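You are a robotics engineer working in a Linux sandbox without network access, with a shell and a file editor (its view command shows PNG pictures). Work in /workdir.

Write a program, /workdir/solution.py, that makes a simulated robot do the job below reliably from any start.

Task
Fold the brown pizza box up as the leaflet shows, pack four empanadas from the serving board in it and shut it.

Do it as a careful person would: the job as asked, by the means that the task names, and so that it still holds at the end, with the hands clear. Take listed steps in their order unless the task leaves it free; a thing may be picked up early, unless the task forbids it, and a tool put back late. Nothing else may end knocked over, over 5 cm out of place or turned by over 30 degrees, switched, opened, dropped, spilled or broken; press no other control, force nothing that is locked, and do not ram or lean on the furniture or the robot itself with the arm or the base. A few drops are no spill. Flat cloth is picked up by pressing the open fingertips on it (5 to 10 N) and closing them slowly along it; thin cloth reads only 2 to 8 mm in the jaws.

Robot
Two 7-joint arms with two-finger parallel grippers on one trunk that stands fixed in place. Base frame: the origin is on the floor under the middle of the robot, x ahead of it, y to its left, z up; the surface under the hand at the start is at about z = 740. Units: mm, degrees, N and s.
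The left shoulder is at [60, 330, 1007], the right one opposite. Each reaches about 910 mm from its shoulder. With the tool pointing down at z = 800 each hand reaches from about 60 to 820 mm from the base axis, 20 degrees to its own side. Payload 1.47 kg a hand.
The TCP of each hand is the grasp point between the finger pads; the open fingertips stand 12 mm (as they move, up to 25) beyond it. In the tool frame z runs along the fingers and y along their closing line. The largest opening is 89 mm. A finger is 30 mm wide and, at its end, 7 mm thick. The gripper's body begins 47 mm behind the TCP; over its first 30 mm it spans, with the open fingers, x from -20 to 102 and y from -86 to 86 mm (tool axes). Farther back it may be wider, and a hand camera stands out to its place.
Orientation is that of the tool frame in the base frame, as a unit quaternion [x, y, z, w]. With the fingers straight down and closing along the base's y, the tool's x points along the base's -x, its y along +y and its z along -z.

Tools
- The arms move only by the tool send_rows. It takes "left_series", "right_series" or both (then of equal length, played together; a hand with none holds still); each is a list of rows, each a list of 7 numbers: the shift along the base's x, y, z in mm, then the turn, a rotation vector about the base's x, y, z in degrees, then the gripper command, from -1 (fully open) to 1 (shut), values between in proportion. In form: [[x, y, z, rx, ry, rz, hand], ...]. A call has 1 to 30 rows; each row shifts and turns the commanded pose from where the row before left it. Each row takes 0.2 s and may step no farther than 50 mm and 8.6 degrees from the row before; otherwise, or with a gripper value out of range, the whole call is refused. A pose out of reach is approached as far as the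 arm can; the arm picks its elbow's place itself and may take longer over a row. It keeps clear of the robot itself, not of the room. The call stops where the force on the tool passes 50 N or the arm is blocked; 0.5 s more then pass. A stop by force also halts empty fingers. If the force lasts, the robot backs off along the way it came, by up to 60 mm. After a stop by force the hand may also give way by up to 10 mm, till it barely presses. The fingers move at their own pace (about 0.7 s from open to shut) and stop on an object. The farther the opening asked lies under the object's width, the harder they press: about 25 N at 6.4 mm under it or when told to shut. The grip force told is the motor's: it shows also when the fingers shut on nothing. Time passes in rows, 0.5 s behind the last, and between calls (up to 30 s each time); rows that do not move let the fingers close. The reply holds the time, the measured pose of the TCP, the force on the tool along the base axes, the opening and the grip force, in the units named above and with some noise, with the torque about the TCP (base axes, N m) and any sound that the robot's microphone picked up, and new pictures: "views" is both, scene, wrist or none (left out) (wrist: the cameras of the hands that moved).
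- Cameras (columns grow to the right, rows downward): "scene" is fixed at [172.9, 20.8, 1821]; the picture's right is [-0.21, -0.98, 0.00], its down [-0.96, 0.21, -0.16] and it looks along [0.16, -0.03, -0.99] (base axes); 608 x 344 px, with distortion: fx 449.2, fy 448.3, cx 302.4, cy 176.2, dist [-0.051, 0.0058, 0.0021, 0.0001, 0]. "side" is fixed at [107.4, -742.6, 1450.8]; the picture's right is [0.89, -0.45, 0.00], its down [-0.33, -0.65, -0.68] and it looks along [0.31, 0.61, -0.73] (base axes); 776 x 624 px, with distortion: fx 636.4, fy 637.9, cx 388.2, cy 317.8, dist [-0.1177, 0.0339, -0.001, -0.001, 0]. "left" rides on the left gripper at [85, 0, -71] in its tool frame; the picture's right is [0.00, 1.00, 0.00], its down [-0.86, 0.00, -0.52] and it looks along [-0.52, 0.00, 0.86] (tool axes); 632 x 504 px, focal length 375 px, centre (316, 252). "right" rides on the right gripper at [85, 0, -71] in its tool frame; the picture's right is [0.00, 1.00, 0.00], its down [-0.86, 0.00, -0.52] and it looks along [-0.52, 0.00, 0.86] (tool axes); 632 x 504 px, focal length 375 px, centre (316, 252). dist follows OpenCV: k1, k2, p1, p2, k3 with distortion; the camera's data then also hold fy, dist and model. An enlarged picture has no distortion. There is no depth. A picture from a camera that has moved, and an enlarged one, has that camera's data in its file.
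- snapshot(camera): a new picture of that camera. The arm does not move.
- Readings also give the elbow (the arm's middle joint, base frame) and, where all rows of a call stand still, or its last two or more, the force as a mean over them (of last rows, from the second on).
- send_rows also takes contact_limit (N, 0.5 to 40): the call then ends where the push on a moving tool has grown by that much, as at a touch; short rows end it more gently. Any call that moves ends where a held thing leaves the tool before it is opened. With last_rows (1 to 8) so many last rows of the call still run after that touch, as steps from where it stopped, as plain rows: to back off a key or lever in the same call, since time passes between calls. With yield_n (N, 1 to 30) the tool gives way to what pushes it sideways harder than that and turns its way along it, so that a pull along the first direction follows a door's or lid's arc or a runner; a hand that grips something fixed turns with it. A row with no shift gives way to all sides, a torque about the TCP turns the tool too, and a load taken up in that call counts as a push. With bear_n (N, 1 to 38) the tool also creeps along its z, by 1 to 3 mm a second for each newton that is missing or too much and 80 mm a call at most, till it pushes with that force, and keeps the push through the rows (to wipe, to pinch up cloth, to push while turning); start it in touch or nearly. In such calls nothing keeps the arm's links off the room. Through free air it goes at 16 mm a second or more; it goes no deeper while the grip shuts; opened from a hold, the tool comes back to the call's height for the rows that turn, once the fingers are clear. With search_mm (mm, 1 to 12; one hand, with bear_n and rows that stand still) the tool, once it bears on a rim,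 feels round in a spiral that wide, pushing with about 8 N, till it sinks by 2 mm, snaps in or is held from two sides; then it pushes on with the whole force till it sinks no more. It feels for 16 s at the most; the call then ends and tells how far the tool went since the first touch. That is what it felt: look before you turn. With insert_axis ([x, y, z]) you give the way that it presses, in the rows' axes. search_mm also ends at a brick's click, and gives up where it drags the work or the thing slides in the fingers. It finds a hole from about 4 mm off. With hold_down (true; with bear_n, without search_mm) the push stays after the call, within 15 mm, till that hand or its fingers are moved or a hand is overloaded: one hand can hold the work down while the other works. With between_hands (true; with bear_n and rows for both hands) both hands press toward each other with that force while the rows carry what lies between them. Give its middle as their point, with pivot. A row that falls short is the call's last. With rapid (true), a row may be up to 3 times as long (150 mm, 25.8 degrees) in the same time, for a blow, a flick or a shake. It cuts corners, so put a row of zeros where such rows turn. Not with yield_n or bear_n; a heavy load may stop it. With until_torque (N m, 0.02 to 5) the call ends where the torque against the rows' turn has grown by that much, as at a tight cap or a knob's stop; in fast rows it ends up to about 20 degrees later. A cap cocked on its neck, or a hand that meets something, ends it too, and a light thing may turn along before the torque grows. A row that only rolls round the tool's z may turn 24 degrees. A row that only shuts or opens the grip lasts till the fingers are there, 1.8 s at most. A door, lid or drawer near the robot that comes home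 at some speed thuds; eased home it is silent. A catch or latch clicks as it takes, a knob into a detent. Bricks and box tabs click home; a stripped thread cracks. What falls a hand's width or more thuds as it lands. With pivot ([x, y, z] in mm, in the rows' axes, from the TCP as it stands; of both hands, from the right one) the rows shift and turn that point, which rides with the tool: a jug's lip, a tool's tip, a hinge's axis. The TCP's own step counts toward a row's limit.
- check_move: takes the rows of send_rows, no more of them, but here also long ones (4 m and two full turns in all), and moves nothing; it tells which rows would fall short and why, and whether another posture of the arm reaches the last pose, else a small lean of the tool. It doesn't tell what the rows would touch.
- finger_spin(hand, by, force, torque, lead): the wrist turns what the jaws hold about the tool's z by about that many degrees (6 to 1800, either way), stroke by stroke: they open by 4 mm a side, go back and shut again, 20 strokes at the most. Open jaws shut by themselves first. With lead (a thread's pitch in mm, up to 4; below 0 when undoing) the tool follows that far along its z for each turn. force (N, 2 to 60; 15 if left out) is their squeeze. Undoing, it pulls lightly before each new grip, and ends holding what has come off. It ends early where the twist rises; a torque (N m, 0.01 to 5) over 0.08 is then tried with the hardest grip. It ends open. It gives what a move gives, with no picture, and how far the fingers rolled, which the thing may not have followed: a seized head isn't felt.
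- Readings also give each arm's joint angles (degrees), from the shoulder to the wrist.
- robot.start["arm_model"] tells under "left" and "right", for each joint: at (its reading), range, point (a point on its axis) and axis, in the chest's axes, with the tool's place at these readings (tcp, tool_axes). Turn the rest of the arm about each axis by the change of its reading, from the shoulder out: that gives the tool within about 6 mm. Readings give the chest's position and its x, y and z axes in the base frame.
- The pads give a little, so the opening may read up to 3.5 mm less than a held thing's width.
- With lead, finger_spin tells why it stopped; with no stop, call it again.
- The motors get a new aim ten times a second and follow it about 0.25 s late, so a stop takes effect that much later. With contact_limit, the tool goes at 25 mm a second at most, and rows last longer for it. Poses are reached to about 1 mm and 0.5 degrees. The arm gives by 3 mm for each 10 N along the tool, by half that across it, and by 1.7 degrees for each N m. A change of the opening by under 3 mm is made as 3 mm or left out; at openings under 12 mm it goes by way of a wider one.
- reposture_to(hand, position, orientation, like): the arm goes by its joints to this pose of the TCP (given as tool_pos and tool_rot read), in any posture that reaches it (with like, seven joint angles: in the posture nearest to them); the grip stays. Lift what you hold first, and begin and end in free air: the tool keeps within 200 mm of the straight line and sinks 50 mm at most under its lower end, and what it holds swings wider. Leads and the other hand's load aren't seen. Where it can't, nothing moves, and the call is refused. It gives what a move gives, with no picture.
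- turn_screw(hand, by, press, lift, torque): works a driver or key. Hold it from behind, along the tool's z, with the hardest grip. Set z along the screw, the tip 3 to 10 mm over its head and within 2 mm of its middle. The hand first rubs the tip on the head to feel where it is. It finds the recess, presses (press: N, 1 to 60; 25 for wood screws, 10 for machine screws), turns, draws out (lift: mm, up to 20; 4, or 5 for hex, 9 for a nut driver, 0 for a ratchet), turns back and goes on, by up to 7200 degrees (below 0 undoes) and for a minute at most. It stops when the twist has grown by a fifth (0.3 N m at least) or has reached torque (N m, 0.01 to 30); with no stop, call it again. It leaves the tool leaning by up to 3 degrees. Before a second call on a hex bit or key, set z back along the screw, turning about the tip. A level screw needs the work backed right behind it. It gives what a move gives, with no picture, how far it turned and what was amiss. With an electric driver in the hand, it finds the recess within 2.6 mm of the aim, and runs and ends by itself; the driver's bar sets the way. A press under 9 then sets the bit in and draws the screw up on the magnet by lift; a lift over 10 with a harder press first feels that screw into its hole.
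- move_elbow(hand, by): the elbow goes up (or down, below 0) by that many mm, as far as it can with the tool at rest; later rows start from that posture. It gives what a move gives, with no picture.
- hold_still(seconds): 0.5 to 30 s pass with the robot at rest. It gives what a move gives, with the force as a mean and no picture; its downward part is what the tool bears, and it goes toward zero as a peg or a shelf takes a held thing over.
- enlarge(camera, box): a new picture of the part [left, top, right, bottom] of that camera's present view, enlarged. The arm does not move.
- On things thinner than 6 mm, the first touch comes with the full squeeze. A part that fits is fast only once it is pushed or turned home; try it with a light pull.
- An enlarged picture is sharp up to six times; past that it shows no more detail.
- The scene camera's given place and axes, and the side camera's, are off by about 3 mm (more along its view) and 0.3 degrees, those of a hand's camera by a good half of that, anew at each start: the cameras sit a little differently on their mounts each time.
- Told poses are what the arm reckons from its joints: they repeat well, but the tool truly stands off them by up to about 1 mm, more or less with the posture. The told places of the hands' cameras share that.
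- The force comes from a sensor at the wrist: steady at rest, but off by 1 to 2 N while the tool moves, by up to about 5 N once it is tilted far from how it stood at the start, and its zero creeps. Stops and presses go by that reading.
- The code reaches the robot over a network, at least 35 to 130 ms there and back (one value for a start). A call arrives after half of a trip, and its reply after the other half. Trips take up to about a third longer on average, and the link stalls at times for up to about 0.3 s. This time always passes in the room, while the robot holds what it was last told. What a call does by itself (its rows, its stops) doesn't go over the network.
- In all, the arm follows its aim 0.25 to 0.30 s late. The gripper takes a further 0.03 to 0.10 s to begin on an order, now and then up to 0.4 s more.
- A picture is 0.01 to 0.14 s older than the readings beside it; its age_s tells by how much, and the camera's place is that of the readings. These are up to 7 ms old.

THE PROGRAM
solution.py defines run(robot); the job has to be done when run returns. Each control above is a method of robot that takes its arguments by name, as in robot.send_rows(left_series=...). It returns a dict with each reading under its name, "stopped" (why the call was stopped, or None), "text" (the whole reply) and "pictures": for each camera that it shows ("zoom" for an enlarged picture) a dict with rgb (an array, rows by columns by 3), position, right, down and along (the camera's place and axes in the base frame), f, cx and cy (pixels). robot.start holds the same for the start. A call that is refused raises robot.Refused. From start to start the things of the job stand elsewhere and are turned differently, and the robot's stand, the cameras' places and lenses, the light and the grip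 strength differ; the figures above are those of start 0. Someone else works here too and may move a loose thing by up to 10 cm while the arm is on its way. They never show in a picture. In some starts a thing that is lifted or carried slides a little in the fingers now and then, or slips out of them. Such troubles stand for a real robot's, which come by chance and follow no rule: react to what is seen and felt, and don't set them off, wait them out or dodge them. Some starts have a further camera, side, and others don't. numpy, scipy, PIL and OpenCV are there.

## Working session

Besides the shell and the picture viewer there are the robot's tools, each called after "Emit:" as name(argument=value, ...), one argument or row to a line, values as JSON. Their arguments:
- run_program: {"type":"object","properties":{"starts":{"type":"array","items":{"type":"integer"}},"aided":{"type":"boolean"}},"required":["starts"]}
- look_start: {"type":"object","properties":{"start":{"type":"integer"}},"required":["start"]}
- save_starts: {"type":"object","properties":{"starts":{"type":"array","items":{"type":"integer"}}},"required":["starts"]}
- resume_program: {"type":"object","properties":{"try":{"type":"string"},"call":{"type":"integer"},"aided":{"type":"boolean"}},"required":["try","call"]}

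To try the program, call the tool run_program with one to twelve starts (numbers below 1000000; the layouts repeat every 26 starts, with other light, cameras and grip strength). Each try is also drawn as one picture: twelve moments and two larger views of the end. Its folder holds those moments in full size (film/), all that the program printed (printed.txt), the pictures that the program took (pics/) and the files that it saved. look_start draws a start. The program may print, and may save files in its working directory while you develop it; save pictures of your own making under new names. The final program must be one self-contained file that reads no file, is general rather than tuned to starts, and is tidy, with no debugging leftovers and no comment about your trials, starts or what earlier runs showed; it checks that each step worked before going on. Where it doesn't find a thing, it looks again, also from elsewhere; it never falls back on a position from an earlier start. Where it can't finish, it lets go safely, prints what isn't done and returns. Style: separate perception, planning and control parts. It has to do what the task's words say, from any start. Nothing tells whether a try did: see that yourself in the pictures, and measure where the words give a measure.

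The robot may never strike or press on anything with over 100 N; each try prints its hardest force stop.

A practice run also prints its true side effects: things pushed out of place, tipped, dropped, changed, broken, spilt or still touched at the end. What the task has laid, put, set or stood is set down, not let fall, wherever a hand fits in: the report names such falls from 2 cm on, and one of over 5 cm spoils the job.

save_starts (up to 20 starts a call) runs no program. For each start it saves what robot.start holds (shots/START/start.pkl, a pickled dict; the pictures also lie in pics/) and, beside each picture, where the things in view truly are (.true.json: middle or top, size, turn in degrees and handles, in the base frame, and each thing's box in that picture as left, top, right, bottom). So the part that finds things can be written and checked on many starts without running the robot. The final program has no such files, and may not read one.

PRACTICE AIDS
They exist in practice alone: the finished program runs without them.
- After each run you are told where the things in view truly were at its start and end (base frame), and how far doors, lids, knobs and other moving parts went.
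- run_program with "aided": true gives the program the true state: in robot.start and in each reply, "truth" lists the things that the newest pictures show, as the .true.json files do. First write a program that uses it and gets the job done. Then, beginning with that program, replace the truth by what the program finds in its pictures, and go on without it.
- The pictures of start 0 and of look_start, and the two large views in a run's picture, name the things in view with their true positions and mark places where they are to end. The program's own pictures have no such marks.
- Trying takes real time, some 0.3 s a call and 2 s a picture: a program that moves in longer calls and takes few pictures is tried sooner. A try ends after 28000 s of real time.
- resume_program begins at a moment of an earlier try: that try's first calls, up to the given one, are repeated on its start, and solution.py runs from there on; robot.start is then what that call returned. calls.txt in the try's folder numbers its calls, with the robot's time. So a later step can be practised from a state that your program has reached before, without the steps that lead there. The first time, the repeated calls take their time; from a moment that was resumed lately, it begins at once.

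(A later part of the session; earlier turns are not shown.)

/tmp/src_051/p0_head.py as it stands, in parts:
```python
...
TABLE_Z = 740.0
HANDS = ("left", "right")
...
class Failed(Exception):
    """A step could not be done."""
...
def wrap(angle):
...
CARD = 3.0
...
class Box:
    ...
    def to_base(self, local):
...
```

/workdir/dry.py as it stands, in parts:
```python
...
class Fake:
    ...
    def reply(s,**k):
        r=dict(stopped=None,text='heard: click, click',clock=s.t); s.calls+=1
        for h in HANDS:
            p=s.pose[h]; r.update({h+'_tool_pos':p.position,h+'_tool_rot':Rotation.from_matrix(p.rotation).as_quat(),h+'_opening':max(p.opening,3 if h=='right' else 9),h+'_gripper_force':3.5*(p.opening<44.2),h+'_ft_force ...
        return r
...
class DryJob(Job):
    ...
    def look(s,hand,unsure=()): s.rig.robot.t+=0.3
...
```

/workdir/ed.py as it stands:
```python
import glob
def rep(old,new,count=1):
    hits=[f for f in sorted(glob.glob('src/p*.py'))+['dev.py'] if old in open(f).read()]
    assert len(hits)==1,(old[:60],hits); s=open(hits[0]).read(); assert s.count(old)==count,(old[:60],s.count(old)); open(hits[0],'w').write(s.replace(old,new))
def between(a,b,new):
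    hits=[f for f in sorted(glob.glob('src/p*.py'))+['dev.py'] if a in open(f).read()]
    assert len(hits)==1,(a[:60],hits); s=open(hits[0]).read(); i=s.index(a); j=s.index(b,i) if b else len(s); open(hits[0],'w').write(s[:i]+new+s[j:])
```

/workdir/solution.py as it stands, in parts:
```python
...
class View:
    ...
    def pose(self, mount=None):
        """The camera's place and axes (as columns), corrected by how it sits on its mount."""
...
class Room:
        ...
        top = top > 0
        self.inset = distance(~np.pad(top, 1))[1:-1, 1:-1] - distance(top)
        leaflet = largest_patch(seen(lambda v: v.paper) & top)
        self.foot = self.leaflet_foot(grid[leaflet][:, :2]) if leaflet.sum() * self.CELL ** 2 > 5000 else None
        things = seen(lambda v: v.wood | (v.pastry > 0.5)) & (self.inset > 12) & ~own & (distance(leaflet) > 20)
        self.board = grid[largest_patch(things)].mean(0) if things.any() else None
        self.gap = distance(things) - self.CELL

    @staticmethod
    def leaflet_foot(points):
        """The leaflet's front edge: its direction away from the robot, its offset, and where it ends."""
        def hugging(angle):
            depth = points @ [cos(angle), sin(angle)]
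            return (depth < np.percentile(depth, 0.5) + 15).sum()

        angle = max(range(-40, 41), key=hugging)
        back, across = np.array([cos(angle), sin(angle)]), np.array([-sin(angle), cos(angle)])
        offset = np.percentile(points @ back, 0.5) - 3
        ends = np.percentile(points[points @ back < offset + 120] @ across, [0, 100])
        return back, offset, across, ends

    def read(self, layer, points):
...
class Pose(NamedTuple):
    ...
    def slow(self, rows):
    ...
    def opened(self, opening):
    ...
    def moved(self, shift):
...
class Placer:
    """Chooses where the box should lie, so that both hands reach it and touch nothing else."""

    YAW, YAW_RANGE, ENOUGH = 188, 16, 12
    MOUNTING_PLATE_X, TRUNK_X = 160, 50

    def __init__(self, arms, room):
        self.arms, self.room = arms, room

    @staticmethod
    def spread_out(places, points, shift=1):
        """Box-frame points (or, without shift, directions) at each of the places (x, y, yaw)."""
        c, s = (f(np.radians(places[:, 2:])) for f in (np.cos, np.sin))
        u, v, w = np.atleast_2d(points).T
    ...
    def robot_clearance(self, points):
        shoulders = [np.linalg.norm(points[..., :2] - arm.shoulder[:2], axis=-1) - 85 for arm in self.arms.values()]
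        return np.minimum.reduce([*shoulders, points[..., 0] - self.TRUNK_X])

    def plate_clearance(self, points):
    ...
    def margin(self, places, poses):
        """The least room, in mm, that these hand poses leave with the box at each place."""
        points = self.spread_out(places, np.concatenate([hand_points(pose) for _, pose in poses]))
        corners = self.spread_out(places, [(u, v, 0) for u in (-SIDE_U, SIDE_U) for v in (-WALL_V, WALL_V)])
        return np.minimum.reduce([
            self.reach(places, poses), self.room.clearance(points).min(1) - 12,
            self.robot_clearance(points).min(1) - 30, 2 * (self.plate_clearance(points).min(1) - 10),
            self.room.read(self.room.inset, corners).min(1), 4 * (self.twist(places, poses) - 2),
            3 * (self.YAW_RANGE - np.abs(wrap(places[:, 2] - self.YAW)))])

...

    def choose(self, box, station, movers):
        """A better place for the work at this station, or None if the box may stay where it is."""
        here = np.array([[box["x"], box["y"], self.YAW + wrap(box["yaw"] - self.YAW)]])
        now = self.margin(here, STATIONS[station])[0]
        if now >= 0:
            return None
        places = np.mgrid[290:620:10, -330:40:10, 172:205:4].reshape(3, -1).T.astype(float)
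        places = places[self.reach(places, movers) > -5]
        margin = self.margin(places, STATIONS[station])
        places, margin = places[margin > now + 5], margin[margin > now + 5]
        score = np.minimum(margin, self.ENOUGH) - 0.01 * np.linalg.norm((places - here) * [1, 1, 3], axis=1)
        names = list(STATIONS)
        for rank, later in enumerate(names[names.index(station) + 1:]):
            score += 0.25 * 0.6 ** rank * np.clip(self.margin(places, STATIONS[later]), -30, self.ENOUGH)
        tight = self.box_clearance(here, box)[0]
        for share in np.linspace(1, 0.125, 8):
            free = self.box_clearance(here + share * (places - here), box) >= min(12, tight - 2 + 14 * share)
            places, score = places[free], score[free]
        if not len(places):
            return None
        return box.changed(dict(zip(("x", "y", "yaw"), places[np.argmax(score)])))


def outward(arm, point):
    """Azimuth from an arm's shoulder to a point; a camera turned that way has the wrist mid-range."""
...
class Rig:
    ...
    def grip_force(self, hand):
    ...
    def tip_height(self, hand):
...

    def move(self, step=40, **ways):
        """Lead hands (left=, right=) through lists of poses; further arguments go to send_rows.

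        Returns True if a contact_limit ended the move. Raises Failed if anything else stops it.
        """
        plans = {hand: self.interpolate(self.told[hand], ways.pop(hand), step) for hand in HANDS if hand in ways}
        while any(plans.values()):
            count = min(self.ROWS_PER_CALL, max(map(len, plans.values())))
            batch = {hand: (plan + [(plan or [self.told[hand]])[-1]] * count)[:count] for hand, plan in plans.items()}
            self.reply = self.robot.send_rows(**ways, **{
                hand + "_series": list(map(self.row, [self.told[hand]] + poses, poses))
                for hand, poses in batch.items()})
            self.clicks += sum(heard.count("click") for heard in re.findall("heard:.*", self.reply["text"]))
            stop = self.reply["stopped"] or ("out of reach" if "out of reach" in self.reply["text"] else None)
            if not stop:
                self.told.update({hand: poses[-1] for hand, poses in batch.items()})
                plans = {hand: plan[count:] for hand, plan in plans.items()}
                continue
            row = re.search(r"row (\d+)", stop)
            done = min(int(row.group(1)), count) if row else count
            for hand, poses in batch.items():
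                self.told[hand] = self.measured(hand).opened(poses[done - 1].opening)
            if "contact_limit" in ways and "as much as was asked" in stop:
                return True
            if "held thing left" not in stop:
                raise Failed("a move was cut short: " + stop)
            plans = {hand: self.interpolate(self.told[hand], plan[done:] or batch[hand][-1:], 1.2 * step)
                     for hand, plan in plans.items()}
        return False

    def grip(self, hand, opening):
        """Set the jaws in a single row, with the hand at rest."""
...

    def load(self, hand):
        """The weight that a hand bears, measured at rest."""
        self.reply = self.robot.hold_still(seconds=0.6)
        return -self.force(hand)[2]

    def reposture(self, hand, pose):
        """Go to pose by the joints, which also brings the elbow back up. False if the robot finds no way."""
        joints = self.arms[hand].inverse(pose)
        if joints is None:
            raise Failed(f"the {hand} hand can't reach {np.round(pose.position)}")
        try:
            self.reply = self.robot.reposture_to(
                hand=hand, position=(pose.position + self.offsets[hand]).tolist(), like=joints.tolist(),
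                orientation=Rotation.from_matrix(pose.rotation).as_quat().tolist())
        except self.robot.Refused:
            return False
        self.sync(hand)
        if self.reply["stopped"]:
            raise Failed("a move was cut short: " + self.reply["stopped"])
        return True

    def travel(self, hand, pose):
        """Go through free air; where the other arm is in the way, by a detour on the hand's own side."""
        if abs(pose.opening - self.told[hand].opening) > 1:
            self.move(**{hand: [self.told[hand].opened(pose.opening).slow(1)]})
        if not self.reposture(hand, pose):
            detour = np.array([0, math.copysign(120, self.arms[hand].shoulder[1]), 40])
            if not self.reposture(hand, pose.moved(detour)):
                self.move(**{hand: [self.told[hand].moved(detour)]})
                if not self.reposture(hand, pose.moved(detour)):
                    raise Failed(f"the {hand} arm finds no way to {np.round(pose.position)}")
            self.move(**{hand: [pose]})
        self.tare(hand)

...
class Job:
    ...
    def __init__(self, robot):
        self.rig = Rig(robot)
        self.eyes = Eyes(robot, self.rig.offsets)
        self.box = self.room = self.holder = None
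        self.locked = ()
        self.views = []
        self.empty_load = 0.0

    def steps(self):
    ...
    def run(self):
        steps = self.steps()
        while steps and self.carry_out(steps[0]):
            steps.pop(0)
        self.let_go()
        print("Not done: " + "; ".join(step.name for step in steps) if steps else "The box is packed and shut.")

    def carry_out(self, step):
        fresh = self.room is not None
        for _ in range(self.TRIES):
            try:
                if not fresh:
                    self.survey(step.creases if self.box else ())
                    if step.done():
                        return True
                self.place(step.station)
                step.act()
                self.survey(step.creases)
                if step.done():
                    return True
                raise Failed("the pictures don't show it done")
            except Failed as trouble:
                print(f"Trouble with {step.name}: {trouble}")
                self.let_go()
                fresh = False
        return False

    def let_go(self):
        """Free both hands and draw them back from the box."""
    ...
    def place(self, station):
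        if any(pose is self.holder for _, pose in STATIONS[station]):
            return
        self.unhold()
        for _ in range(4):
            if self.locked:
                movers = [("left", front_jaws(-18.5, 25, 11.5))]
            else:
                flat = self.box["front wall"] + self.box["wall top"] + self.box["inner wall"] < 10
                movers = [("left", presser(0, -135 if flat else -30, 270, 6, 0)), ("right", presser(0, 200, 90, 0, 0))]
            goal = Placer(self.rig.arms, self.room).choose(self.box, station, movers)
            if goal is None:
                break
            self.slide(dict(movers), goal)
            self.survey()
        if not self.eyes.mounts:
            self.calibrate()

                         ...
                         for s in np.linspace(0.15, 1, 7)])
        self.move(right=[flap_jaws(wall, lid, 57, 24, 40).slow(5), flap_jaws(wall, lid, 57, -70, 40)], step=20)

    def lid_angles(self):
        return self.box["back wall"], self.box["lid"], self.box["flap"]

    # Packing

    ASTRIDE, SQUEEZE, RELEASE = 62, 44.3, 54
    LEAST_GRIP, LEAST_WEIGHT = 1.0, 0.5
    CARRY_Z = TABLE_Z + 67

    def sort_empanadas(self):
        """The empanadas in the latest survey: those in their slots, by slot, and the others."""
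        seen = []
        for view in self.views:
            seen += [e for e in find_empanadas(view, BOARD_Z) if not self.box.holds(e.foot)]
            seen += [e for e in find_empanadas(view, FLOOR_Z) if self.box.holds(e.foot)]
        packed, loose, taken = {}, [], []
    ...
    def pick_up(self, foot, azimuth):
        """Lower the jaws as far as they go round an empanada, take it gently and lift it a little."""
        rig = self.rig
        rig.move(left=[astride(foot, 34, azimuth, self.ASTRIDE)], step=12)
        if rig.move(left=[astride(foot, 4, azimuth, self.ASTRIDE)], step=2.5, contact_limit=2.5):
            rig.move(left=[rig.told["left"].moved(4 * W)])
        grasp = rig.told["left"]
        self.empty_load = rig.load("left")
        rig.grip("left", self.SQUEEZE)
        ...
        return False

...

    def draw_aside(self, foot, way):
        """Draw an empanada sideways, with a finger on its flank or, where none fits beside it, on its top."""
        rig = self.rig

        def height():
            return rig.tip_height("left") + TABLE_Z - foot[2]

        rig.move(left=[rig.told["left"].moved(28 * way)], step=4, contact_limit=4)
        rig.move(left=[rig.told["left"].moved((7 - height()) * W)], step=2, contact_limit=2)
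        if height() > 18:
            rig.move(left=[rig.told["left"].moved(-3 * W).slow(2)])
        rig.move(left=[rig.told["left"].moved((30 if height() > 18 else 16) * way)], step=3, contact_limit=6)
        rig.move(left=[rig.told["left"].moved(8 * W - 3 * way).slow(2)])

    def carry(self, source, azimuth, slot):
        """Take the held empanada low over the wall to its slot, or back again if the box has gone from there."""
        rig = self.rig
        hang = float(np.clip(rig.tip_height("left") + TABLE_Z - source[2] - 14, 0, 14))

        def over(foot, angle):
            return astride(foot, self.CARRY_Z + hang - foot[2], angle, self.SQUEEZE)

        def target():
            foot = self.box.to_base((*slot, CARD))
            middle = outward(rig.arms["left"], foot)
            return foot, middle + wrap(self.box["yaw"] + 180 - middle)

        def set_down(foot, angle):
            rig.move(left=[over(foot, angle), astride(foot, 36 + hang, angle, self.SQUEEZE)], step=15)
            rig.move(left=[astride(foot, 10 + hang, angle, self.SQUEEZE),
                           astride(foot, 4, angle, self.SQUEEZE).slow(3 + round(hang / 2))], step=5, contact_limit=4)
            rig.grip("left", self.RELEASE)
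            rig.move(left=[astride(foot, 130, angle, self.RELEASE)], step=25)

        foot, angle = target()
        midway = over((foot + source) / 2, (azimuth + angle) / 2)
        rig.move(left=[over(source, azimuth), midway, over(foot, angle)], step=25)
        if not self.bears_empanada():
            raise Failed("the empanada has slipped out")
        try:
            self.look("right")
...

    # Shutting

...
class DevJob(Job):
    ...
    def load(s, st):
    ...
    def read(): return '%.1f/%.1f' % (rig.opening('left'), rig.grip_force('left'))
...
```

```bash
cd /workdir && grep -n "class Failed" -A3 src/p0_head.py && cat > /tmp/e3.py <<'E'
from ed import *
rep('''    ASTRIDE, SQUEEZE, RELEASE = 62, 44.3, 54
    LEAST_GRIP, LEAST_WEIGHT = 1.0, 0.5
''','''    ASTRIDE, RELEASE = 62, 54
    SQUEEZES = 43.6, 42.9, 42.2, 41.5
    LEAST_GRIP, MOST_GRIP = 1.0, 7.0
''')
rep('''        self.empty_load = 0.0
''','''        self.slack = 0
''')
between('''        self.empty_load = rig.load("left")''','''    def draw_aside(''','''        for opening in self.SQUEEZES:
            rig.grip("left", opening)
            if self.holds_gently():
                rig.move(left=[rig.told["left"].moved(10 * W).slow(2)])
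                if self.holds_gently():
                    return True
                rig.move(left=[grasp.opened(opening).slow(3)])
            rig.grip("left", self.ASTRIDE)
        return False

    def holds_gently(self):
        return self.LEAST_GRIP < self.rig.grip_force("left") < self.MOST_GRIP

    def height_over(self, foot):
        return self.rig.tip_height("left") + TABLE_Z - foot[2]

''')
between('''    def draw_aside(''','''    # Shutting''','''    def draw_aside(self, foot, way):
        """Draw an empanada sideways, with a finger on its flank or, where none fits beside it, on its top."""
        rig = self.rig
        rig.move(left=[rig.told["left"].moved(28 * way)], step=4, contact_limit=4)
        rig.move(left=[rig.told["left"].moved((7 - self.height_over(foot)) * W)], step=2, contact_limit=2)
        on_top = self.height_over(foot) > 18
        if on_top:
            rig.move(left=[rig.told["left"].moved(-3 * W).slow(2)])
        rig.move(left=[rig.told["left"].moved((30 if on_top else 16) * way)], step=3, contact_limit=6)
        rig.move(left=[rig.told["left"].moved(8 * W - 3 * way).slow(2)])

    def carry(self, source, azimuth, slot):
        """Take the held empanada low over the wall and set it down in its slot, or else where it came from."""
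        rig = self.rig
        jaws = partial(astride, opening=rig.told["left"].opening)
        hang = float(np.clip(self.height_over(source) - 14, 0, 14))

        def over(foot, angle):
            return jaws(foot, self.CARRY_Z + hang - foot[2], angle)

        def lower(foot, angle, via):
            rig.move(left=[*via, over(foot, angle)], step=25)
            rig.move(left=[jaws(foot, 10 + hang, angle), jaws(foot, 4, angle).slow(3 + round(hang / 2))],
                     step=5, contact_limit=4)
            return self.height_over(foot) < 16 + hang

        way_back = []
        try:
            self.look("right")
            target = self.box.to_base((*slot, CARD))
            middle = outward(rig.arms["left"], target)
            turn = middle + wrap(self.box["yaw"] + 180 - middle)
            midway = over((target + source) / 2, (azimuth + turn) / 2)
            if not lower(target, turn, [over(source, azimuth), midway]):
                way_back = [over(target, turn), midway]
                raise Failed("something is in the empanada's way")
            held = rig.grip_force("left") > self.LEAST_GRIP
        except Failed:
            lower(source, azimuth, way_back)
            raise
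        finally:
            rig.grip("left", self.RELEASE)
            rig.move(left=[rig.told["left"].moved(125 * W)], step=25)
        if not held:
            raise Failed("the empanada has slipped in the jaws")

''')
between('''    def load(self, hand):''','''    def reposture(''','')
rep('''    MOUNTING_PLATE_X, TRUNK_X = 160, 50
''','''    MOUNTING_PLATE_X, OTHER_ARM_GAP = 160, 232
''')
rep('''        shoulders = [np.linalg.norm(points[..., :2] - arm.shoulder[:2], axis=-1) - 85 for arm in self.arms.values()]
        return np.minimum.reduce([*shoulders, points[..., 0] - self.TRUNK_X])
''','''        return np.minimum.reduce([np.linalg.norm(points[..., :2] - arm.shoulder[:2], axis=-1) - 85
                                  for arm in self.arms.values()])

    def other_arm_clearance(self, places, poses):
        tcps = self.spread_out(places, [pose.position for _, pose in poses])
        shoulders = np.array([self.arms[HANDS[1 - HANDS.index(hand)]].shoulder for hand, _ in poses])
        return np.linalg.norm((tcps - shoulders)[..., :2], axis=-1).min(1) - self.OTHER_ARM_GAP
''')
rep('''            3 * (self.YAW_RANGE - np.abs(wrap(places[:, 2] - self.YAW)))])''','''            self.other_arm_clearance(places, poses), 3 * (self.YAW_RANGE - np.abs(wrap(places[:, 2] - self.YAW)))])''')
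rep('''    def choose(self, box, station, movers):
        """A better place for the work at this station, or None if the box may stay where it is."""''','''    def choose(self, box, station, movers, slack):
        """A better place for the work at this station, or None if the box leaves slack mm of room where it is."""''')
rep('''        if now >= 0:
''','''        if now >= slack:
''')
rep('''np.minimum(margin, self.ENOUGH) - 0.01''','''np.minimum(margin, self.ENOUGH + slack) - 0.01''')
rep('''.choose(self.box, station, movers)''','''.choose(self.box, station, movers, self.slack)''')
rep('''        fresh = self.room is not None
''','''        fresh, self.slack = self.room is not None, 0
''')
rep('''                self.let_go()
                fresh = False
''','''                self.let_go()
                fresh = False
                self.slack += 8 * isinstance(trouble, OutOfReach)
''')
rep('''            if "held thing left" not in stop:
                raise Failed("a move was cut short: " + stop)
''','''            if "held thing left" not in stop:
                raise self.cut_short(stop)
''')
rep('''            raise Failed("a move was cut short: " + self.reply["stopped"])
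''','''            raise self.cut_short(self.reply["stopped"])
''')
rep('''    def move(self, step=40, **ways):''','''    @staticmethod
    def cut_short(why):
        return (OutOfReach if "out of reach" in why or "other arm" in why else Failed)("a move was cut short: " + why)

    def move(self, step=40, **ways):''')
rep('''raise Failed(f"the {hand} hand can't reach''','''raise OutOfReach(f"the {hand} hand can't reach''')
rep('''raise Failed(f"the {hand} arm finds no way''','''raise OutOfReach(f"the {hand} arm finds no way''')
E
PYTHONPATH=. python3 /tmp/e3.py; python3 - <<'E'
import re
p='/workdir/src/p0_head.py'; s=open(p).read()
m=re.search(r'class Failed\(Exception\):\n    """.*"""\n',s)
s=s[:m.end()]+'\n\nclass OutOfReach(Failed):\n    """An arm could not get to where it was sent."""\n'+s[m.end():]
open(p,'w').write(s)
E
sed -i "s/3.5\*(p.opening<44.2)/3.5*(p.opening<44.2)/" dry.py; (python3 dry.py 25 10 4 > /tmp/dry_a.txt & python3 dry.py 0 11 24 > /tmp/dry_b.txt; wait); cat /tmp/dry_a.txt /tmp/dry_b.txt | cut -c1-300; python3 build.py final; awk 'length>120' solution.py; python3 -m pyflakes solution.py 2>&1 | head
```

```text
25:class Failed(Exception):
26-    """A step could not be done."""
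27-
28-
25 foot 565 t=793 327 far si>(340,-230,176) near s>(420,-230,176) [near side -22] back e>(400,-330,196) front>(360,-220,176) [front 0] [front 0] lid>(360,-210,188) {'joint': (-1, 'near side up'), 'reach': (-21, 'near side up'), 'arms': (122, 'shutting box')} 
10 foot 641 t=792 327 far si>(370,-200,188) near s>(450,-200,180) back e>(410,-320,196) front>(390,-220,184) packin>(380,-200,188) {'joint': (4, 'back ears in'), 'arms': (122, 'shutting box')} 
4 foot 713 t=721 297 far si>(440,-180,184) back e>(450,-210,196) lid>(390,-190,188) {'joint': (5, 'near side up'), 'arms': (122, 'shutting box')} 
0 foot 605 t=737 303 far si>(380,-150,176) back e>(420,-90,192) front>(390,-190,188) {'joint': (4, 'near side up'), 'arms': (122, 'shutting box')} 
11 foot 656 t=733 303 far si>(410,-200,176) near s>(460,-190,184) front>(380,-200,188) {'joint': (4, 'back ears in'), 'arms': (122, 'shutting box')} 
24 foot 846 t=723 297 far si>(510,-140,180) front>(530,-140,200) [front 0] [front 0] lid>(510,-100,176) {'reach': (-9, 'front ears in'), 'arms': (122, 'shutting box')} 
python3.13: No module named pyflakes
```

Emit:
run_program(
  starts=[129,69,30,37,46,55,50,61],
)

```text
start 129: the program ran to its end; ended at 954 s after 525 calls; force stops 0; side effects: emp broken; picture: runs/053_start129/film.png
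truly, at the start (base frame, mm): brown pizza box middle [389.0, -224.0, 741.0], turned -167.0 degrees; empanada middle [457.0, 98.0, 766.0], turned -169.0 degrees; brown pizza box inside top [390.0, -225.0, 743.0], turned -167.0 degrees; empanada middle [452.0, 175.0, 766.0], turned -176.0 degrees; empanada middle [432.0, 248.0, 766.0], turned -167.0 degrees; empanada middle [474.0, 24.0, 766.0], turned -174.0 degrees; brown pizza box left side middle [531.0, -190.0, 741.0], turned to 0.0 degrees (shut 90.0, open 0.0); brown pizza box back wall middle [414.0, -327.0, 741.0], turned to -0.0 degrees (shut 90.0, open 0.0); brown pizza box left back ear middle [555.0, -293.0, 741.0], turned to 0.0 degrees (shut 90.0, open 0.0); leaflet middle [693.0, -219.0, 873.0], turned -82.0 degrees; serving board middle [453.0, 139.0, 746.0], turned -171.0 degrees; brown pizza box front wall middle [365.0, -121.0, 741.0], turned to -0.0 degrees (shut 90.0, open 0.0); brown pizza box left front ear middle [506.0, -86.0, 741.0], turned to -0.0 degrees (shut 90.0, open 0.0); brown pizza box wall top middle [359.0, -94.0, 741.0], turned to -0.0 degrees (shut 90.0, open 0.0); brown pizza box inner wall middle [353.0, -68.0, 741.0], turned to -0.0 degrees (shut 90.0, open 0.0); brown pizza box lid middle [437.0, -425.0, 741.0], turned to 0.0 degrees (shut 90.0, open 0.0)
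truly, at the end (base frame, mm): brown pizza box middle [357.0, -217.0, 741.0], turned -174.0 degrees; empanada middle [409.0, -188.0, 757.0], turned -175.0 degrees; brown pizza box inside top [357.0, -219.0, 743.0], turned -174.0 degrees; empanada middle [493.0, -101.0, 754.0], turned -171.0 degrees; empanada middle [432.0, 248.0, 766.0], turned -167.0 degrees; empanada middle [452.0, 175.0, 766.0], turned -176.0 degrees; brown pizza box left front ear middle [441.0, -130.0, 766.0], turned to 89.6 degrees (shut 90.0, open 0.0); brown pizza box wall top middle [349.0, -139.0, 790.0], turned to 83.7 degrees (shut 90.0, open 0.0); brown pizza box left side middle [478.0, -205.0, 766.0], turned to 89.0 degrees (shut 90.0, open 0.0); brown pizza box inner wall middle [350.0, -142.0, 767.0], turned to 95.4 degrees (shut 90.0, open 0.0); brown pizza box front wall middle [349.0, -135.0, 766.0], turned to 89.4 degrees (shut 90.0, open 0.0); brown pizza box lid flap middle [380.0, -453.0, 885.0], turned to 49.8 degrees (shut 90.0, open 0.0); leaflet middle [693.0, -219.0, 873.0], turned -82.0 degrees; brown pizza box left back ear middle [459.0, -287.0, 766.0], turned to 85.6 degrees (shut 90.0, open 0.0); brown pizza box left lid wing middle [490.0, -376.0, 830.0], turned to 90.5 degrees (shut 90.0, open 0.0); brown pizza box right front ear middle [257.0, -148.0, 766.0], turned to 89.6 degrees (shut 90.0, open 0.0)
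truly, parts that move: brown pizza box left side turns from 90 (shut) to 0 (open) degrees: 0 at the start, 0 to 160.7 on the way, 89 at the end; brown pizza box back wall turns from 90 (shut) to 0 (open) degrees: -0 at the start, -0.1 to 85.2 on the way, 27.1 at the end; brown pizza box left back ear turns from 90 (shut) to 0 (open) degrees: 0 at the start, -76.9 to 167.1 on the way, 85.6 at the end; brown pizza box front wall turns from 90 (shut) to 0 (open) degrees: -0 at the start, -0.6 to 90.8 on the way, 89.4 at the end; brown pizza box left front ear turns from 90 (shut) to 0 (open) degrees: -0 at the start, -76.9 to 167.1 on the way, 89.6 at the end; brown pizza box wall top turns from 90 (shut) to 0 (open) degrees: -0 at the start, -0.1 to 97.7 on the way, 83.7 at the end; brown pizza box inner wall turns from 90 (shut) to 0 (open) degrees: -0 at the start, -1.4 to 108.6 on the way, 95.4 at the end; brown pizza box lid turns from 90 (shut) to 0 (open) degrees: 0 at the start, -0.3 to 19 on the way, 14.8 at the end
Trouble with packing empanada 2: the empanada was hemmed in
Trouble with packing empanada 2: the empanada was hemmed in
Trouble with packing empanada 2: the empanada was hemmed in
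Trouble with packing empanada 2: the empanada was hemmed in
Trouble with packing empanada 2: the empanada was hemmed in
Trouble with packing empanada 2: the empanada was hemmed in
Not done: packing empanada 2; packing empanada 3; packing empanada 4; shutting the box

start 69: the program ran to its end; ended at 743 s after 392 calls; force stops 0; side effects: none; picture: runs/053_start69/film.png
truly, at the start (base frame, mm): brown pizza box middle [451.0, -56.0, 741.0], turned 163.0 degrees; empanada middle [684.0, 237.0, 766.0], turned 94.0 degrees; brown pizza box inside top [451.0, -57.0, 743.0], turned 163.0 degrees; empanada middle [608.0, 228.0, 766.0], turned 85.0 degrees; empanada middle [456.0, 230.0, 766.0], turned 87.0 degrees; empanada middle [532.0, 235.0, 766.0], turned 92.0 degrees; brown pizza box back wall middle [420.0, -157.0, 741.0], turned to -0.0 degrees (shut 90.0, open 0.0); brown pizza box front wall middle [483.0, 45.0, 741.0], turned to -0.0 degrees (shut 90.0, open 0.0); brown pizza box wall top middle [491.0, 71.0, 741.0], turned to -0.0 degrees (shut 90.0, open 0.0); brown pizza box left side middle [590.0, -99.0, 741.0], turned to 0.0 degrees (shut 90.0, open 0.0); brown pizza box right side middle [312.0, -12.0, 741.0], turned to 0.0 degrees (shut 90.0, open 0.0); brown pizza box inner wall middle [499.0, 97.0, 741.0], turned to -0.0 degrees (shut 90.0, open 0.0); brown pizza box left back ear middle [558.0, -200.0, 741.0], turned to 0.0 degrees (shut 90.0, open 0.0); brown pizza box left front ear middle [622.0, 3.0, 741.0], turned to -0.0 degrees (shut 90.0, open 0.0); brown pizza box right back ear middle [281.0, -113.0, 741.0], turned to 0.0 degrees (shut 90.0, open 0.0); brown pizza box right front ear middle [345.0,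 90.0, 741.0], turned to -0.0 degrees (shut 90.0, open 0.0)
truly, at the end (base frame, mm): brown pizza box middle [457.0, -84.0, 741.0], turned -176.0 degrees; empanada middle [511.0, -54.0, 757.0], turned -176.0 degrees; brown pizza box inside top [457.0, -85.0, 743.0], turned -176.0 degrees; empanada middle [403.0, -61.0, 757.0], turned -176.0 degrees; empanada middle [514.0, -118.0, 757.0], turned -176.0 degrees; empanada middle [405.0, -125.0, 757.0], turned -177.0 degrees; brown pizza box wall top middle [452.0, -5.0, 790.0], turned to 81.4 degrees (shut 90.0, open 0.0)
truly, parts that move: brown pizza box back wall turns from 90 (shut) to 0 (open) degrees: -0 at the start, -0 to 90.5 on the way, 88.1 at the end; brown pizza box front wall turns from 90 (shut) to 0 (open) degrees: -0 at the start, -0.1 to 90.5 on the way, 89.5 at the end; brown pizza box wall top turns from 90 (shut) to 0 (open) degrees: -0 at the start, -0.1 to 98.1 on the way, 81.4 at the end; brown pizza box left side turns from 90 (shut) to 0 (open) degrees: 0 at the start, 0 to 161 on the way, 89.8 at the end; brown pizza box right side turns from 90 (shut) to 0 (open) degrees: 0 at the start, 0 to 161 on the way, 89.2 at the end; brown pizza box inner wall turns from 90 (shut) to 0 (open) degrees: -0 at the start, -1.4 to 108.8 on the way, 97.6 at the end; brown pizza box left back ear turns from 90 (shut) to 0 (open) degrees: 0 at the start, -78.2 to 165.1 on the way, 89.5 at the end; brown pizza box left front ear turns from 90 (shut) to 0 (open) degrees: -0 at the start, -78.2 to 166.4 on the way, 89.6 at the end
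The box is packed and shut.

start 30: the program ran to its end; ended at 765 s after 396 calls; force stops 0; side effects: none; picture: runs/053_start30/film.png
truly, at the start (base frame, mm): brown pizza box middle [492.0, -173.0, 741.0], turned 174.0 degrees; empanada middle [417.0, 116.0, 766.0], turned -81.0 degrees; brown pizza box inside top [491.0, -175.0, 743.0], turned 174.0 degrees; empanada middle [565.0, 151.0, 766.0], turned -79.0 degrees; empanada middle [345.0, 89.0, 766.0], turned -72.0 degrees; empanada middle [492.0, 127.0, 766.0], turned -74.0 degrees; brown pizza box back wall middle [480.0, -278.0, 741.0], turned to -0.0 degrees (shut 90.0, open 0.0); brown pizza box left back ear middle [625.0, -293.0, 741.0], turned to 0.0 degrees (shut 90.0, open 0.0); brown pizza box left side middle [636.0, -188.0, 741.0], turned to 0.0 degrees (shut 90.0, open 0.0); brown pizza box left lid wing middle [604.0, -396.0, 741.0], turned to 0.0 degrees (shut 90.0, open 0.0); brown pizza box lid middle [470.0, -378.0, 741.0], turned to 0.0 degrees (shut 90.0, open 0.0); leaflet middle [795.0, -342.0, 873.0], turned -92.0 degrees; serving board middle [453.0, 120.0, 746.0], turned -76.0 degrees; brown pizza box lid flap middle [459.0, -474.0, 741.0], turned to 0.0 degrees (shut 90.0, open 0.0); brown pizza box right back ear middle [336.0, -262.0, 741.0], turned to 0.0 degrees (shut 90.0, open 0.0); brown pizza box front wall middle [503.0, -68.0, 741.0], turned to -0.0 degrees (shut 90.0, open 0.0)
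truly, at the end (base frame, mm): brown pizza box middle [391.0, -194.0, 741.0], turned -172.0 degrees; empanada middle [444.0, -161.0, 757.0], turned 8.0 degrees; brown pizza box inside top [391.0, -196.0, 743.0], turned -172.0 degrees; empanada middle [336.0, -177.0, 757.0], turned 7.0 degrees; empanada middle [452.0, -224.0, 757.0], turned 7.0 degrees; empanada middle [345.0, -240.0, 757.0], turned 7.0 degrees; brown pizza box lid middle [392.0, -201.0, 789.0], turned to 92.7 degrees (shut 90.0, open 0.0); brown pizza box back wall middle [402.0, -276.0, 766.0], turned to 87.3 degrees (shut 90.0, open 0.0); brown pizza box right back ear middle [308.0, -285.0, 766.0], turned to 89.4 degrees (shut 90.0, open 0.0); brown pizza box left back ear middle [495.0, -259.0, 765.0], turned to 89.4 degrees (shut 90.0, open 0.0); serving board middle [453.0, 120.0, 746.0], turned -76.0 degrees; brown pizza box wall top middle [380.0, -116.0, 790.0], turned to 82.6 degrees (shut 90.0, open 0.0)
truly, parts that move: brown pizza box back wall turns from 90 (shut) to 0 (open) degrees: -0 at the start, -0 to 90.5 on the way, 87.3 at the end; brown pizza box left back ear turns from 90 (shut) to 0 (open) degrees: 0 at the start, -78.6 to 165.3 on the way, 89.4 at the end; brown pizza box left side turns from 90 (shut) to 0 (open) degrees: 0 at the start, 0 to 161.1 on the way, 90.1 at the end; brown pizza box left lid wing turns from 90 (shut) to 0 (open) degrees: 0 at the start, 0 to 172 on the way, 88.4 at the end; brown pizza box lid turns from 90 (shut) to 0 (open) degrees: 0 at the start, -0.3 to 92.7 on the way, 92.7 at the end; brown pizza box lid flap turns from 90 (shut) to 0 (open) degrees: 0 at the start, -15.7 to 100.3 on the way, 86.9 at the end; brown pizza box right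 back ear turns from 90 (shut) to 0 (open) degrees: 0 at the start, -78.9 to 164.4 on the way, 89.4 at the end; brown pizza box front wall turns from 90 (shut) to 0 (open) degrees: -0 at the start, -0 to 90.6 on the way, 89.4 at the end
The box is packed and shut.

start 37: the program ran to its end; ended at 788 s after 416 calls; force stops 0; side effects: none; picture: runs/053_start37/film.png
truly, at the start (base frame, mm): brown pizza box middle [453.0, -207.0, 741.0], turned 167.0 degrees; empanada middle [615.0, 168.0, 766.0], turned -72.0 degrees; brown pizza box inside top [453.0, -209.0, 743.0], turned 167.0 degrees; empanada middle [404.0, 82.0, 766.0], turned -65.0 degrees; empanada middle [546.0, 137.0, 766.0], turned -67.0 degrees; empanada middle [472.0, 117.0, 766.0], turned -74.0 degrees; serving board middle [507.0, 125.0, 746.0], turned -69.0 degrees; brown pizza box back wall middle [430.0, -311.0, 741.0], turned to -0.0 degrees (shut 90.0, open 0.0); brown pizza box front wall middle [476.0, -104.0, 741.0], turned to -0.0 degrees (shut 90.0, open 0.0); brown pizza box right side middle [311.0, -175.0, 741.0], turned to 0.0 degrees (shut 90.0, open 0.0); brown pizza box left side middle [595.0, -239.0, 741.0], turned to 0.0 degrees (shut 90.0, open 0.0); brown pizza box wall top middle [482.0, -77.0, 741.0], turned to -0.0 degrees (shut 90.0, open 0.0); brown pizza box right back ear middle [288.0, -278.0, 741.0], turned to 0.0 degrees (shut 90.0, open 0.0); brown pizza box left back ear middle [572.0, -342.0, 741.0], turned to 0.0 degrees (shut 90.0, open 0.0); brown pizza box lid middle [408.0, -409.0, 741.0], turned to 0.0 degrees (shut 90.0, open 0.0); brown pizza box inner wall middle [488.0, -51.0, 741.0], turned to -0.0 degrees (shut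 90.0, open 0.0)
truly, at the end (base frame, mm): brown pizza box middle [379.0, -202.0, 741.0], turned -172.0 degrees; empanada middle [615.0, 168.0, 766.0], turned -73.0 degrees; brown pizza box inside top [380.0, -204.0, 743.0], turned -172.0 degrees; empanada middle [403.0, 84.0, 766.0], turned -66.0 degrees; empanada middle [546.0, 137.0, 766.0], turned -68.0 degrees; empanada middle [472.0, 118.0, 766.0], turned -75.0 degrees; brown pizza box wall top middle [368.0, -124.0, 790.0], turned to 83.5 degrees (shut 90.0, open 0.0); brown pizza box inner wall middle [369.0, -128.0, 767.0], turned to 95.6 degrees (shut 90.0, open 0.0); brown pizza box front wall middle [368.0, -121.0, 766.0], turned to 89.4 degrees (shut 90.0, open 0.0); brown pizza box right front ear middle [277.0, -138.0, 766.0], turned to 89.6 degrees (shut 90.0, open 0.0); brown pizza box left front ear middle [459.0, -111.0, 765.0], turned to 89.6 degrees (shut 90.0, open 0.0); brown pizza box right side middle [259.0, -219.0, 766.0], turned to 89.3 degrees (shut 90.0, open 0.0); brown pizza box left side middle [500.0, -184.0, 766.0], turned to 90.1 degrees (shut 90.0, open 0.0); brown pizza box lid flap middle [417.0, -462.0, 865.0], turned to -2.7 degrees (shut 90.0, open 0.0); brown pizza box right back ear middle [297.0, -296.0, 766.0], turned to 83.6 degrees (shut 90.0, open 0.0); brown pizza box left back ear middle [484.0, -266.0, 765.0], turned to 88.3 degrees (shut 90.0, open 0.0)
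truly, parts that move: brown pizza box back wall turns from 90 (shut) to 0 (open) degrees: -0 at the start, -0.1 to 84.7 on the way, 22.4 at the end; brown pizza box front wall turns from 90 (shut) to 0 (open) degrees: -0 at the start, -0.1 to 90.6 on the way, 89.4 at the end; brown pizza box right side turns from 90 (shut) to 0 (open) degrees: 0 at the start, 0 to 161.5 on the way, 89.3 at the end; brown pizza box left side turns from 90 (shut) to 0 (open) degrees: 0 at the start, 0 to 161.4 on the way, 90.1 at the end; brown pizza box wall top turns from 90 (shut) to 0 (open) degrees: -0 at the start, -0.1 to 97.7 on the way, 83.5 at the end; brown pizza box right back ear turns from 90 (shut) to 0 (open) degrees: 0 at the start, -78.9 to 162.7 on the way, 83.6 at the end; brown pizza box left back ear turns from 90 (shut) to 0 (open) degrees: 0 at the start, -78.9 to 166.3 on the way, 88.3 at the end; brown pizza box lid turns from 90 (shut) to 0 (open) degrees: 0 at the start, -0.4 to 19.1 on the way, 15.3 at the end
Trouble with folding the lid's near wing: the pictures don't show it done
Trouble with folding the lid's near wing: the jaws have missed the near wing
Trouble with folding the lid's near wing: the jaws have missed the near wing
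Trouble with folding the lid's near wing: the jaws have missed the near wing
Trouble with folding the lid's near wing: the jaws have missed the near wing
Trouble with folding the lid's near wing: the jaws have missed the near wing
Not done: folding the lid's near wing; folding the lid's flap; packing empanada 1; packing empanada 2; packing empanada 3; packing empanada 4; shutting the box

start 46: the program ran to its end; ended at 826 s after 429 calls; force stops 0; side effects: none; picture: runs/053_start46/film.png
truly, at the start (base frame, mm): brown pizza box middle [462.0, -224.0, 741.0], turned 174.0 degrees; empanada middle [623.0, 225.0, 766.0], turned 122.0 degrees; brown pizza box inside top [462.0, -226.0, 743.0], turned 174.0 degrees; empanada middle [424.0, 113.0, 766.0], turned 115.0 degrees; empanada middle [559.0, 182.0, 766.0], turned 113.0 degrees; empanada middle [489.0, 153.0, 766.0], turned 120.0 degrees; brown pizza box front wall middle [472.0, -119.0, 741.0], turned to -0.0 degrees (shut 90.0, open 0.0); brown pizza box wall top middle [475.0, -91.0, 741.0], turned to -0.0 degrees (shut 90.0, open 0.0); brown pizza box inner wall middle [478.0, -65.0, 741.0], turned to -0.0 degrees (shut 90.0, open 0.0); brown pizza box right front ear middle [328.0, -103.0, 741.0], turned to -0.0 degrees (shut 90.0, open 0.0); brown pizza box right side middle [317.0, -209.0, 741.0], turned to 0.0 degrees (shut 90.0, open 0.0); brown pizza box back wall middle [451.0, -329.0, 741.0], turned to -0.0 degrees (shut 90.0, open 0.0); brown pizza box left front ear middle [617.0, -131.0, 741.0], turned to -0.0 degrees (shut 90.0, open 0.0); brown pizza box left side middle [607.0, -238.0, 741.0], turned to 0.0 degrees (shut 90.0, open 0.0); brown pizza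 box right back ear middle [307.0, -314.0, 741.0], turned to 0.0 degrees (shut 90.0, open 0.0); serving board middle [525.0, 169.0, 746.0], turned 118.0 degrees
truly, at the end (base frame, mm): brown pizza box middle [388.0, -200.0, 741.0], turned -175.0 degrees; empanada middle [442.0, -170.0, 757.0], turned -175.0 degrees; brown pizza box inside top [389.0, -202.0, 743.0], turned -175.0 degrees; empanada middle [334.0, -178.0, 757.0], turned -175.0 degrees; empanada middle [448.0, -233.0, 757.0], turned -176.0 degrees; empanada middle [340.0, -242.0, 757.0], turned -174.0 degrees; brown pizza box lid middle [389.0, -207.0, 789.0], turned to 92.6 degrees (shut 90.0, open 0.0); brown pizza box back wall middle [396.0, -282.0, 766.0], turned to 87.3 degrees (shut 90.0, open 0.0); brown pizza box left back ear middle [489.0, -270.0, 765.0], turned to 89.4 degrees (shut 90.0, open 0.0); brown pizza box right back ear middle [301.0, -287.0, 766.0], turned to 89.4 degrees (shut 90.0, open 0.0); brown pizza box left lid wing middle [505.0, -193.0, 771.0], turned to 90.0 degrees (shut 90.0, open 0.0); brown pizza box wall top middle [381.0, -122.0, 790.0], turned to 82.3 degrees (shut 90.0, open 0.0)
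truly, parts that move: brown pizza box front wall turns from 90 (shut) to 0 (open) degrees: -0 at the start, -0 to 90.7 on the way, 89.4 at the end; brown pizza box wall top turns from 90 (shut) to 0 (open) degrees: -0 at the start, -0.1 to 97.9 on the way, 82.3 at the end; brown pizza box inner wall turns from 90 (shut) to 0 (open) degrees: -0 at the start, -1.4 to 109 on the way, 96.8 at the end; brown pizza box right front ear turns from 90 (shut) to 0 (open) degrees: -0 at the start, -78.9 to 168.2 on the way, 89.6 at the end; brown pizza box right side turns from 90 (shut) to 0 (open) degrees: 0 at the start, 0 to 161.3 on the way, 89.2 at the end; brown pizza box back wall turns from 90 (shut) to 0 (open) degrees: -0 at the start, -0.1 to 90.5 on the way, 87.3 at the end; brown pizza box left front ear turns from 90 (shut) to 0 (open) degrees: -0 at the start, -78.9 to 168.7 on the way, 89.6 at the end; brown pizza box left side turns from 90 (shut) to 0 (open) degrees: 0 at the start, 0 to 161.4 on the way, 90.2 at the end
The box is packed and shut.

start 55: the program ran to its end; ended at 891 s after 463 calls; force stops 0; side effects: none; picture: runs/053_start55/film.png
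truly, at the start (base frame, mm): brown pizza box middle [382.0, -225.0, 741.0], turned 170.0 degrees; empanada middle [417.0, 169.0, 766.0], turned 96.0 degrees; brown pizza box inside top [382.0, -226.0, 743.0], turned 170.0 degrees; empanada middle [490.0, 192.0, 766.0], turned 105.0 degrees; empanada middle [341.0, 162.0, 766.0], turned 103.0 degrees; empanada middle [267.0, 143.0, 766.0], turned 98.0 degrees; brown pizza box front wall middle [400.0, -120.0, 741.0], turned to -0.0 degrees (shut 90.0, open 0.0); brown pizza box wall top middle [405.0, -93.0, 741.0], turned to -0.0 degrees (shut 90.0, open 0.0); brown pizza box inner wall middle [410.0, -67.0, 741.0], turned to -0.0 degrees (shut 90.0, open 0.0); brown pizza box left front ear middle [544.0, -144.0, 741.0], turned to -0.0 degrees (shut 90.0, open 0.0); serving board middle [381.0, 167.0, 746.0], turned 101.0 degrees; brown pizza box left side middle [526.0, -250.0, 741.0], turned to 0.0 degrees (shut 90.0, open 0.0); leaflet middle [720.0, -158.0, 873.0], turned -84.0 degrees; brown pizza box right front ear middle [257.0, -94.0, 741.0], turned to -0.0 degrees (shut 90.0, open 0.0); brown pizza box back wall middle [364.0, -329.0, 741.0], turned to -0.0 degrees (shut 90.0, open 0.0); brown pizza box right side middle [239.0, -200.0, 741.0], turned to 0.0 degrees (shut 90.0, open 0.0)
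truly, at the end (base frame, mm): brown pizza box middle [391.0, -193.0, 741.0], turned -172.0 degrees; empanada middle [443.0, -160.0, 757.0], turned -172.0 degrees; brown pizza box inside top [391.0, -195.0, 743.0], turned -172.0 degrees; empanada middle [337.0, -175.0, 757.0], turned -172.0 degrees; empanada middle [452.0, -223.0, 757.0], turned -173.0 degrees; empanada middle [346.0, -238.0, 757.0], turned -172.0 degrees; brown pizza box lid middle [392.0, -201.0, 790.0], turned to 92.4 degrees (shut 90.0, open 0.0); brown pizza box back wall middle [402.0, -275.0, 766.0], turned to 87.3 degrees (shut 90.0, open 0.0); brown pizza box right back ear middle [308.0, -284.0, 766.0], turned to 89.4 degrees (shut 90.0, open 0.0); brown pizza box left back ear middle [495.0, -259.0, 765.0], turned to 89.4 degrees (shut 90.0, open 0.0); serving board middle [381.0, 166.0, 746.0], turned 101.0 degrees
truly, parts that move: brown pizza box front wall turns from 90 (shut) to 0 (open) degrees: -0 at the start, -0 to 90.8 on the way, 89.4 at the end; brown pizza box wall top turns from 90 (shut) to 0 (open) degrees: -0 at the start, -1.6 to 98 on the way, 82.8 at the end; brown pizza box inner wall turns from 90 (shut) to 0 (open) degrees: -0 at the start, -1.1 to 108.4 on the way, 96.3 at the end; brown pizza box left front ear turns from 90 (shut) to 0 (open) degrees: -0 at the start, -78.9 to 166.7 on the way, 89.6 at the end; brown pizza box left side turns from 90 (shut) to 0 (open) degrees: 0 at the start, 0 to 161.2 on the way, 90.2 at the end; brown pizza box right front ear turns from 90 (shut) to 0 (open) degrees: -0 at the start, -78.3 to 166.3 on the way, 89.6 at the end; brown pizza box back wall turns from 90 (shut) to 0 (open) degrees: -0 at the start, -0 to 90.5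 on the way, 87.3 at the end; brown pizza box right side turns from 90 (shut) to 0 (open) degrees: 0 at the start, 0 to 161.1 on the way, 89.8 at the end
Trouble with packing empanada 2: the empanada was hemmed in
The box is packed and shut.

start 50: the program ran to its end; ended at 792 s after 422 calls; force stops 0; side effects: none; picture: runs/053_start50/film.png
truly, at the start (base frame, mm): brown pizza box middle [564.0, -193.0, 741.0], turned 156.0 degrees; empanada middle [513.0, 140.0, 766.0], turned -64.0 degrees; brown pizza box inside top [564.0, -195.0, 743.0], turned 156.0 degrees; empanada middle [580.0, 177.0, 766.0], turned -73.0 degrees; empanada middle [653.0, 199.0, 766.0], turned -66.0 degrees; empanada middle [722.0, 232.0, 766.0], turned -71.0 degrees; brown pizza box back wall middle [521.0, -290.0, 741.0], turned to -0.0 degrees (shut 90.0, open 0.0); brown pizza box right back ear middle [389.0, -230.0, 741.0], turned to 0.0 degrees (shut 90.0, open 0.0); brown pizza box right side middle [431.0, -134.0, 741.0], turned to 0.0 degrees (shut 90.0, open 0.0); brown pizza box lid middle [480.0, -382.0, 741.0], turned to -0.0 degrees (shut 90.0, open 0.0); brown pizza box front wall middle [607.0, -97.0, 741.0], turned to -0.0 degrees (shut 90.0, open 0.0); brown pizza box right lid wing middle [355.0, -330.0, 741.0], turned to 0.0 degrees (shut 90.0, open 0.0); brown pizza box wall top middle [618.0, -72.0, 741.0], turned to -0.0 degrees (shut 90.0, open 0.0); brown pizza box right front ear middle [475.0, -36.0, 741.0], turned to -0.0 degrees (shut 90.0, open 0.0); brown pizza box left back ear middle [654.0, -349.0, 741.0], turned to 0.0 degrees (shut 90.0, open 0.0); brown pizza box left side middle [697.0, -253.0, 741.0], turned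 to 0.0 degrees (shut 90.0, open 0.0)
truly, at the end (base frame, mm): brown pizza box middle [523.0, -83.0, 741.0], turned 176.0 degrees; empanada middle [580.0, -62.0, 757.0], turned -5.0 degrees; brown pizza box inside top [523.0, -85.0, 743.0], turned 176.0 degrees; empanada middle [472.0, -54.0, 757.0], turned -5.0 degrees; empanada middle [575.0, -124.0, 757.0], turned -4.0 degrees; empanada middle [466.0, -117.0, 757.0], turned -3.0 degrees; brown pizza box wall top middle [528.0, -5.0, 790.0], turned to 81.2 degrees (shut 90.0, open 0.0)
truly, parts that move: brown pizza box back wall turns from 90 (shut) to 0 (open) degrees: -0 at the start, -0.1 to 90.5 on the way, 88 at the end; brown pizza box right back ear turns from 90 (shut) to 0 (open) degrees: 0 at the start, -77.4 to 164.1 on the way, 89.4 at the end; brown pizza box right side turns from 90 (shut) to 0 (open) degrees: 0 at the start, 0 to 160.8 on the way, 89.2 at the end; brown pizza box lid turns from 90 (shut) to 0 (open) degrees: -0 at the start, -0.3 to 92 on the way, 92 at the end; brown pizza box front wall turns from 90 (shut) to 0 (open) degrees: -0 at the start, -0 to 90.7 on the way, 89.5 at the end; brown pizza box right lid wing turns from 90 (shut) to 0 (open) degrees: 0 at the start, 0 to 172 on the way, 89.2 at the end; brown pizza box wall top turns from 90 (shut) to 0 (open) degrees: -0 at the start, -0.9 to 98.1 on the way, 81.2 at the end; brown pizza box right front ear turns from 90 (shut) to 0 (open) degrees: -0 at the start, -77.4 to 168.7 on the way, 89.6 at the end
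The box is packed and shut.

start 61: the program ran to its end; ended at 776 s after 418 calls; force stops 1, the hardest at 89 N; side effects: none; picture: runs/053_start61/film.png
truly, at the start (base frame, mm): brown pizza box middle [427.0, -160.0, 741.0], turned -169.0 degrees; empanada middle [421.0, 195.0, 766.0], turned 60.0 degrees; brown pizza box inside top [428.0, -162.0, 743.0], turned -169.0 degrees; empanada middle [554.0, 123.0, 766.0], turned 58.0 degrees; empanada middle [626.0, 96.0, 766.0], turned 67.0 degrees; empanada middle [490.0, 164.0, 766.0], turned 65.0 degrees; brown pizza box back wall middle [447.0, -264.0, 741.0], turned to -0.0 degrees (shut 90.0, open 0.0); brown pizza box front wall middle [407.0, -56.0, 741.0], turned to -0.0 degrees (shut 90.0, open 0.0); brown pizza box right side middle [284.0, -188.0, 741.0], turned to 0.0 degrees (shut 90.0, open 0.0); brown pizza box wall top middle [402.0, -29.0, 741.0], turned to -0.0 degrees (shut 90.0, open 0.0); brown pizza box left side middle [570.0, -133.0, 741.0], turned to 0.0 degrees (shut 90.0, open 0.0); brown pizza box right back ear middle [305.0, -291.0, 741.0], turned to 0.0 degrees (shut 90.0, open 0.0); brown pizza box left back ear middle [590.0, -236.0, 741.0], turned to 0.0 degrees (shut 90.0, open 0.0); brown pizza box inner wall middle [397.0, -3.0, 741.0], turned to -0.0 degrees (shut 90.0, open 0.0); brown pizza box right front ear middle [264.0, -82.0, 741.0], turned to -0.0 degrees (shut 90.0, open 0.0); brown pizza box left front ear middle [550.0, -27.0, 741.0], turned to -0.0 degrees (shut 90.0, open 0.0)
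truly, at the end (base frame, mm): brown pizza box middle [391.0, -190.0, 741.0], turned -172.0 degrees; empanada middle [440.0, -158.0, 757.0], turned 8.0 degrees; brown pizza box inside top [392.0, -192.0, 743.0], turned -172.0 degrees; empanada middle [333.0, -172.0, 757.0], turned 8.0 degrees; empanada middle [454.0, -220.0, 757.0], turned -172.0 degrees; empanada middle [341.0, -235.0, 757.0], turned 9.0 degrees; brown pizza box lid middle [392.0, -197.0, 790.0], turned to 92.3 degrees (shut 90.0, open 0.0); brown pizza box back wall middle [403.0, -272.0, 766.0], turned to 87.3 degrees (shut 90.0, open 0.0); brown pizza box right back ear middle [309.0, -281.0, 766.0], turned to 89.4 degrees (shut 90.0, open 0.0); brown pizza box left back ear middle [496.0, -254.0, 765.0], turned to 89.4 degrees (shut 90.0, open 0.0)
truly, parts that move: brown pizza box back wall turns from 90 (shut) to 0 (open) degrees: -0 at the start, -0.1 to 90.5 on the way, 87.3 at the end; brown pizza box front wall turns from 90 (shut) to 0 (open) degrees: -0 at the start, -0 to 90.8 on the way, 89.5 at the end; brown pizza box right side turns from 90 (shut) to 0 (open) degrees: 0 at the start, 0 to 161.5 on the way, 89.3 at the end; brown pizza box wall top turns from 90 (shut) to 0 (open) degrees: -0 at the start, -0.1 to 97.9 on the way, 81.5 at the end; brown pizza box left side turns from 90 (shut) to 0 (open) degrees: 0 at the start, 0 to 161 on the way, 90.1 at the end; brown pizza box right back ear turns from 90 (shut) to 0 (open) degrees: 0 at the start, -78.9 to 164.3 on the way, 89.4 at the end; brown pizza box left back ear turns from 90 (shut) to 0 (open) degrees: 0 at the start, -78.3 to 163.6 on the way, 89.4 at the end; brown pizza box inner wall turns from 90 (shut) to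 0 (open) degrees: -0 at the start, -0 to 110 on the way, 97.6 at the end
Trouble with folding the lid's far wing: a move was cut short: stopped in row 19 (left hand): the force on the tool passed its limit at 89 N (the readings are from after the stop); the commanded pose is now the measured one
The box is packed and shut.
```

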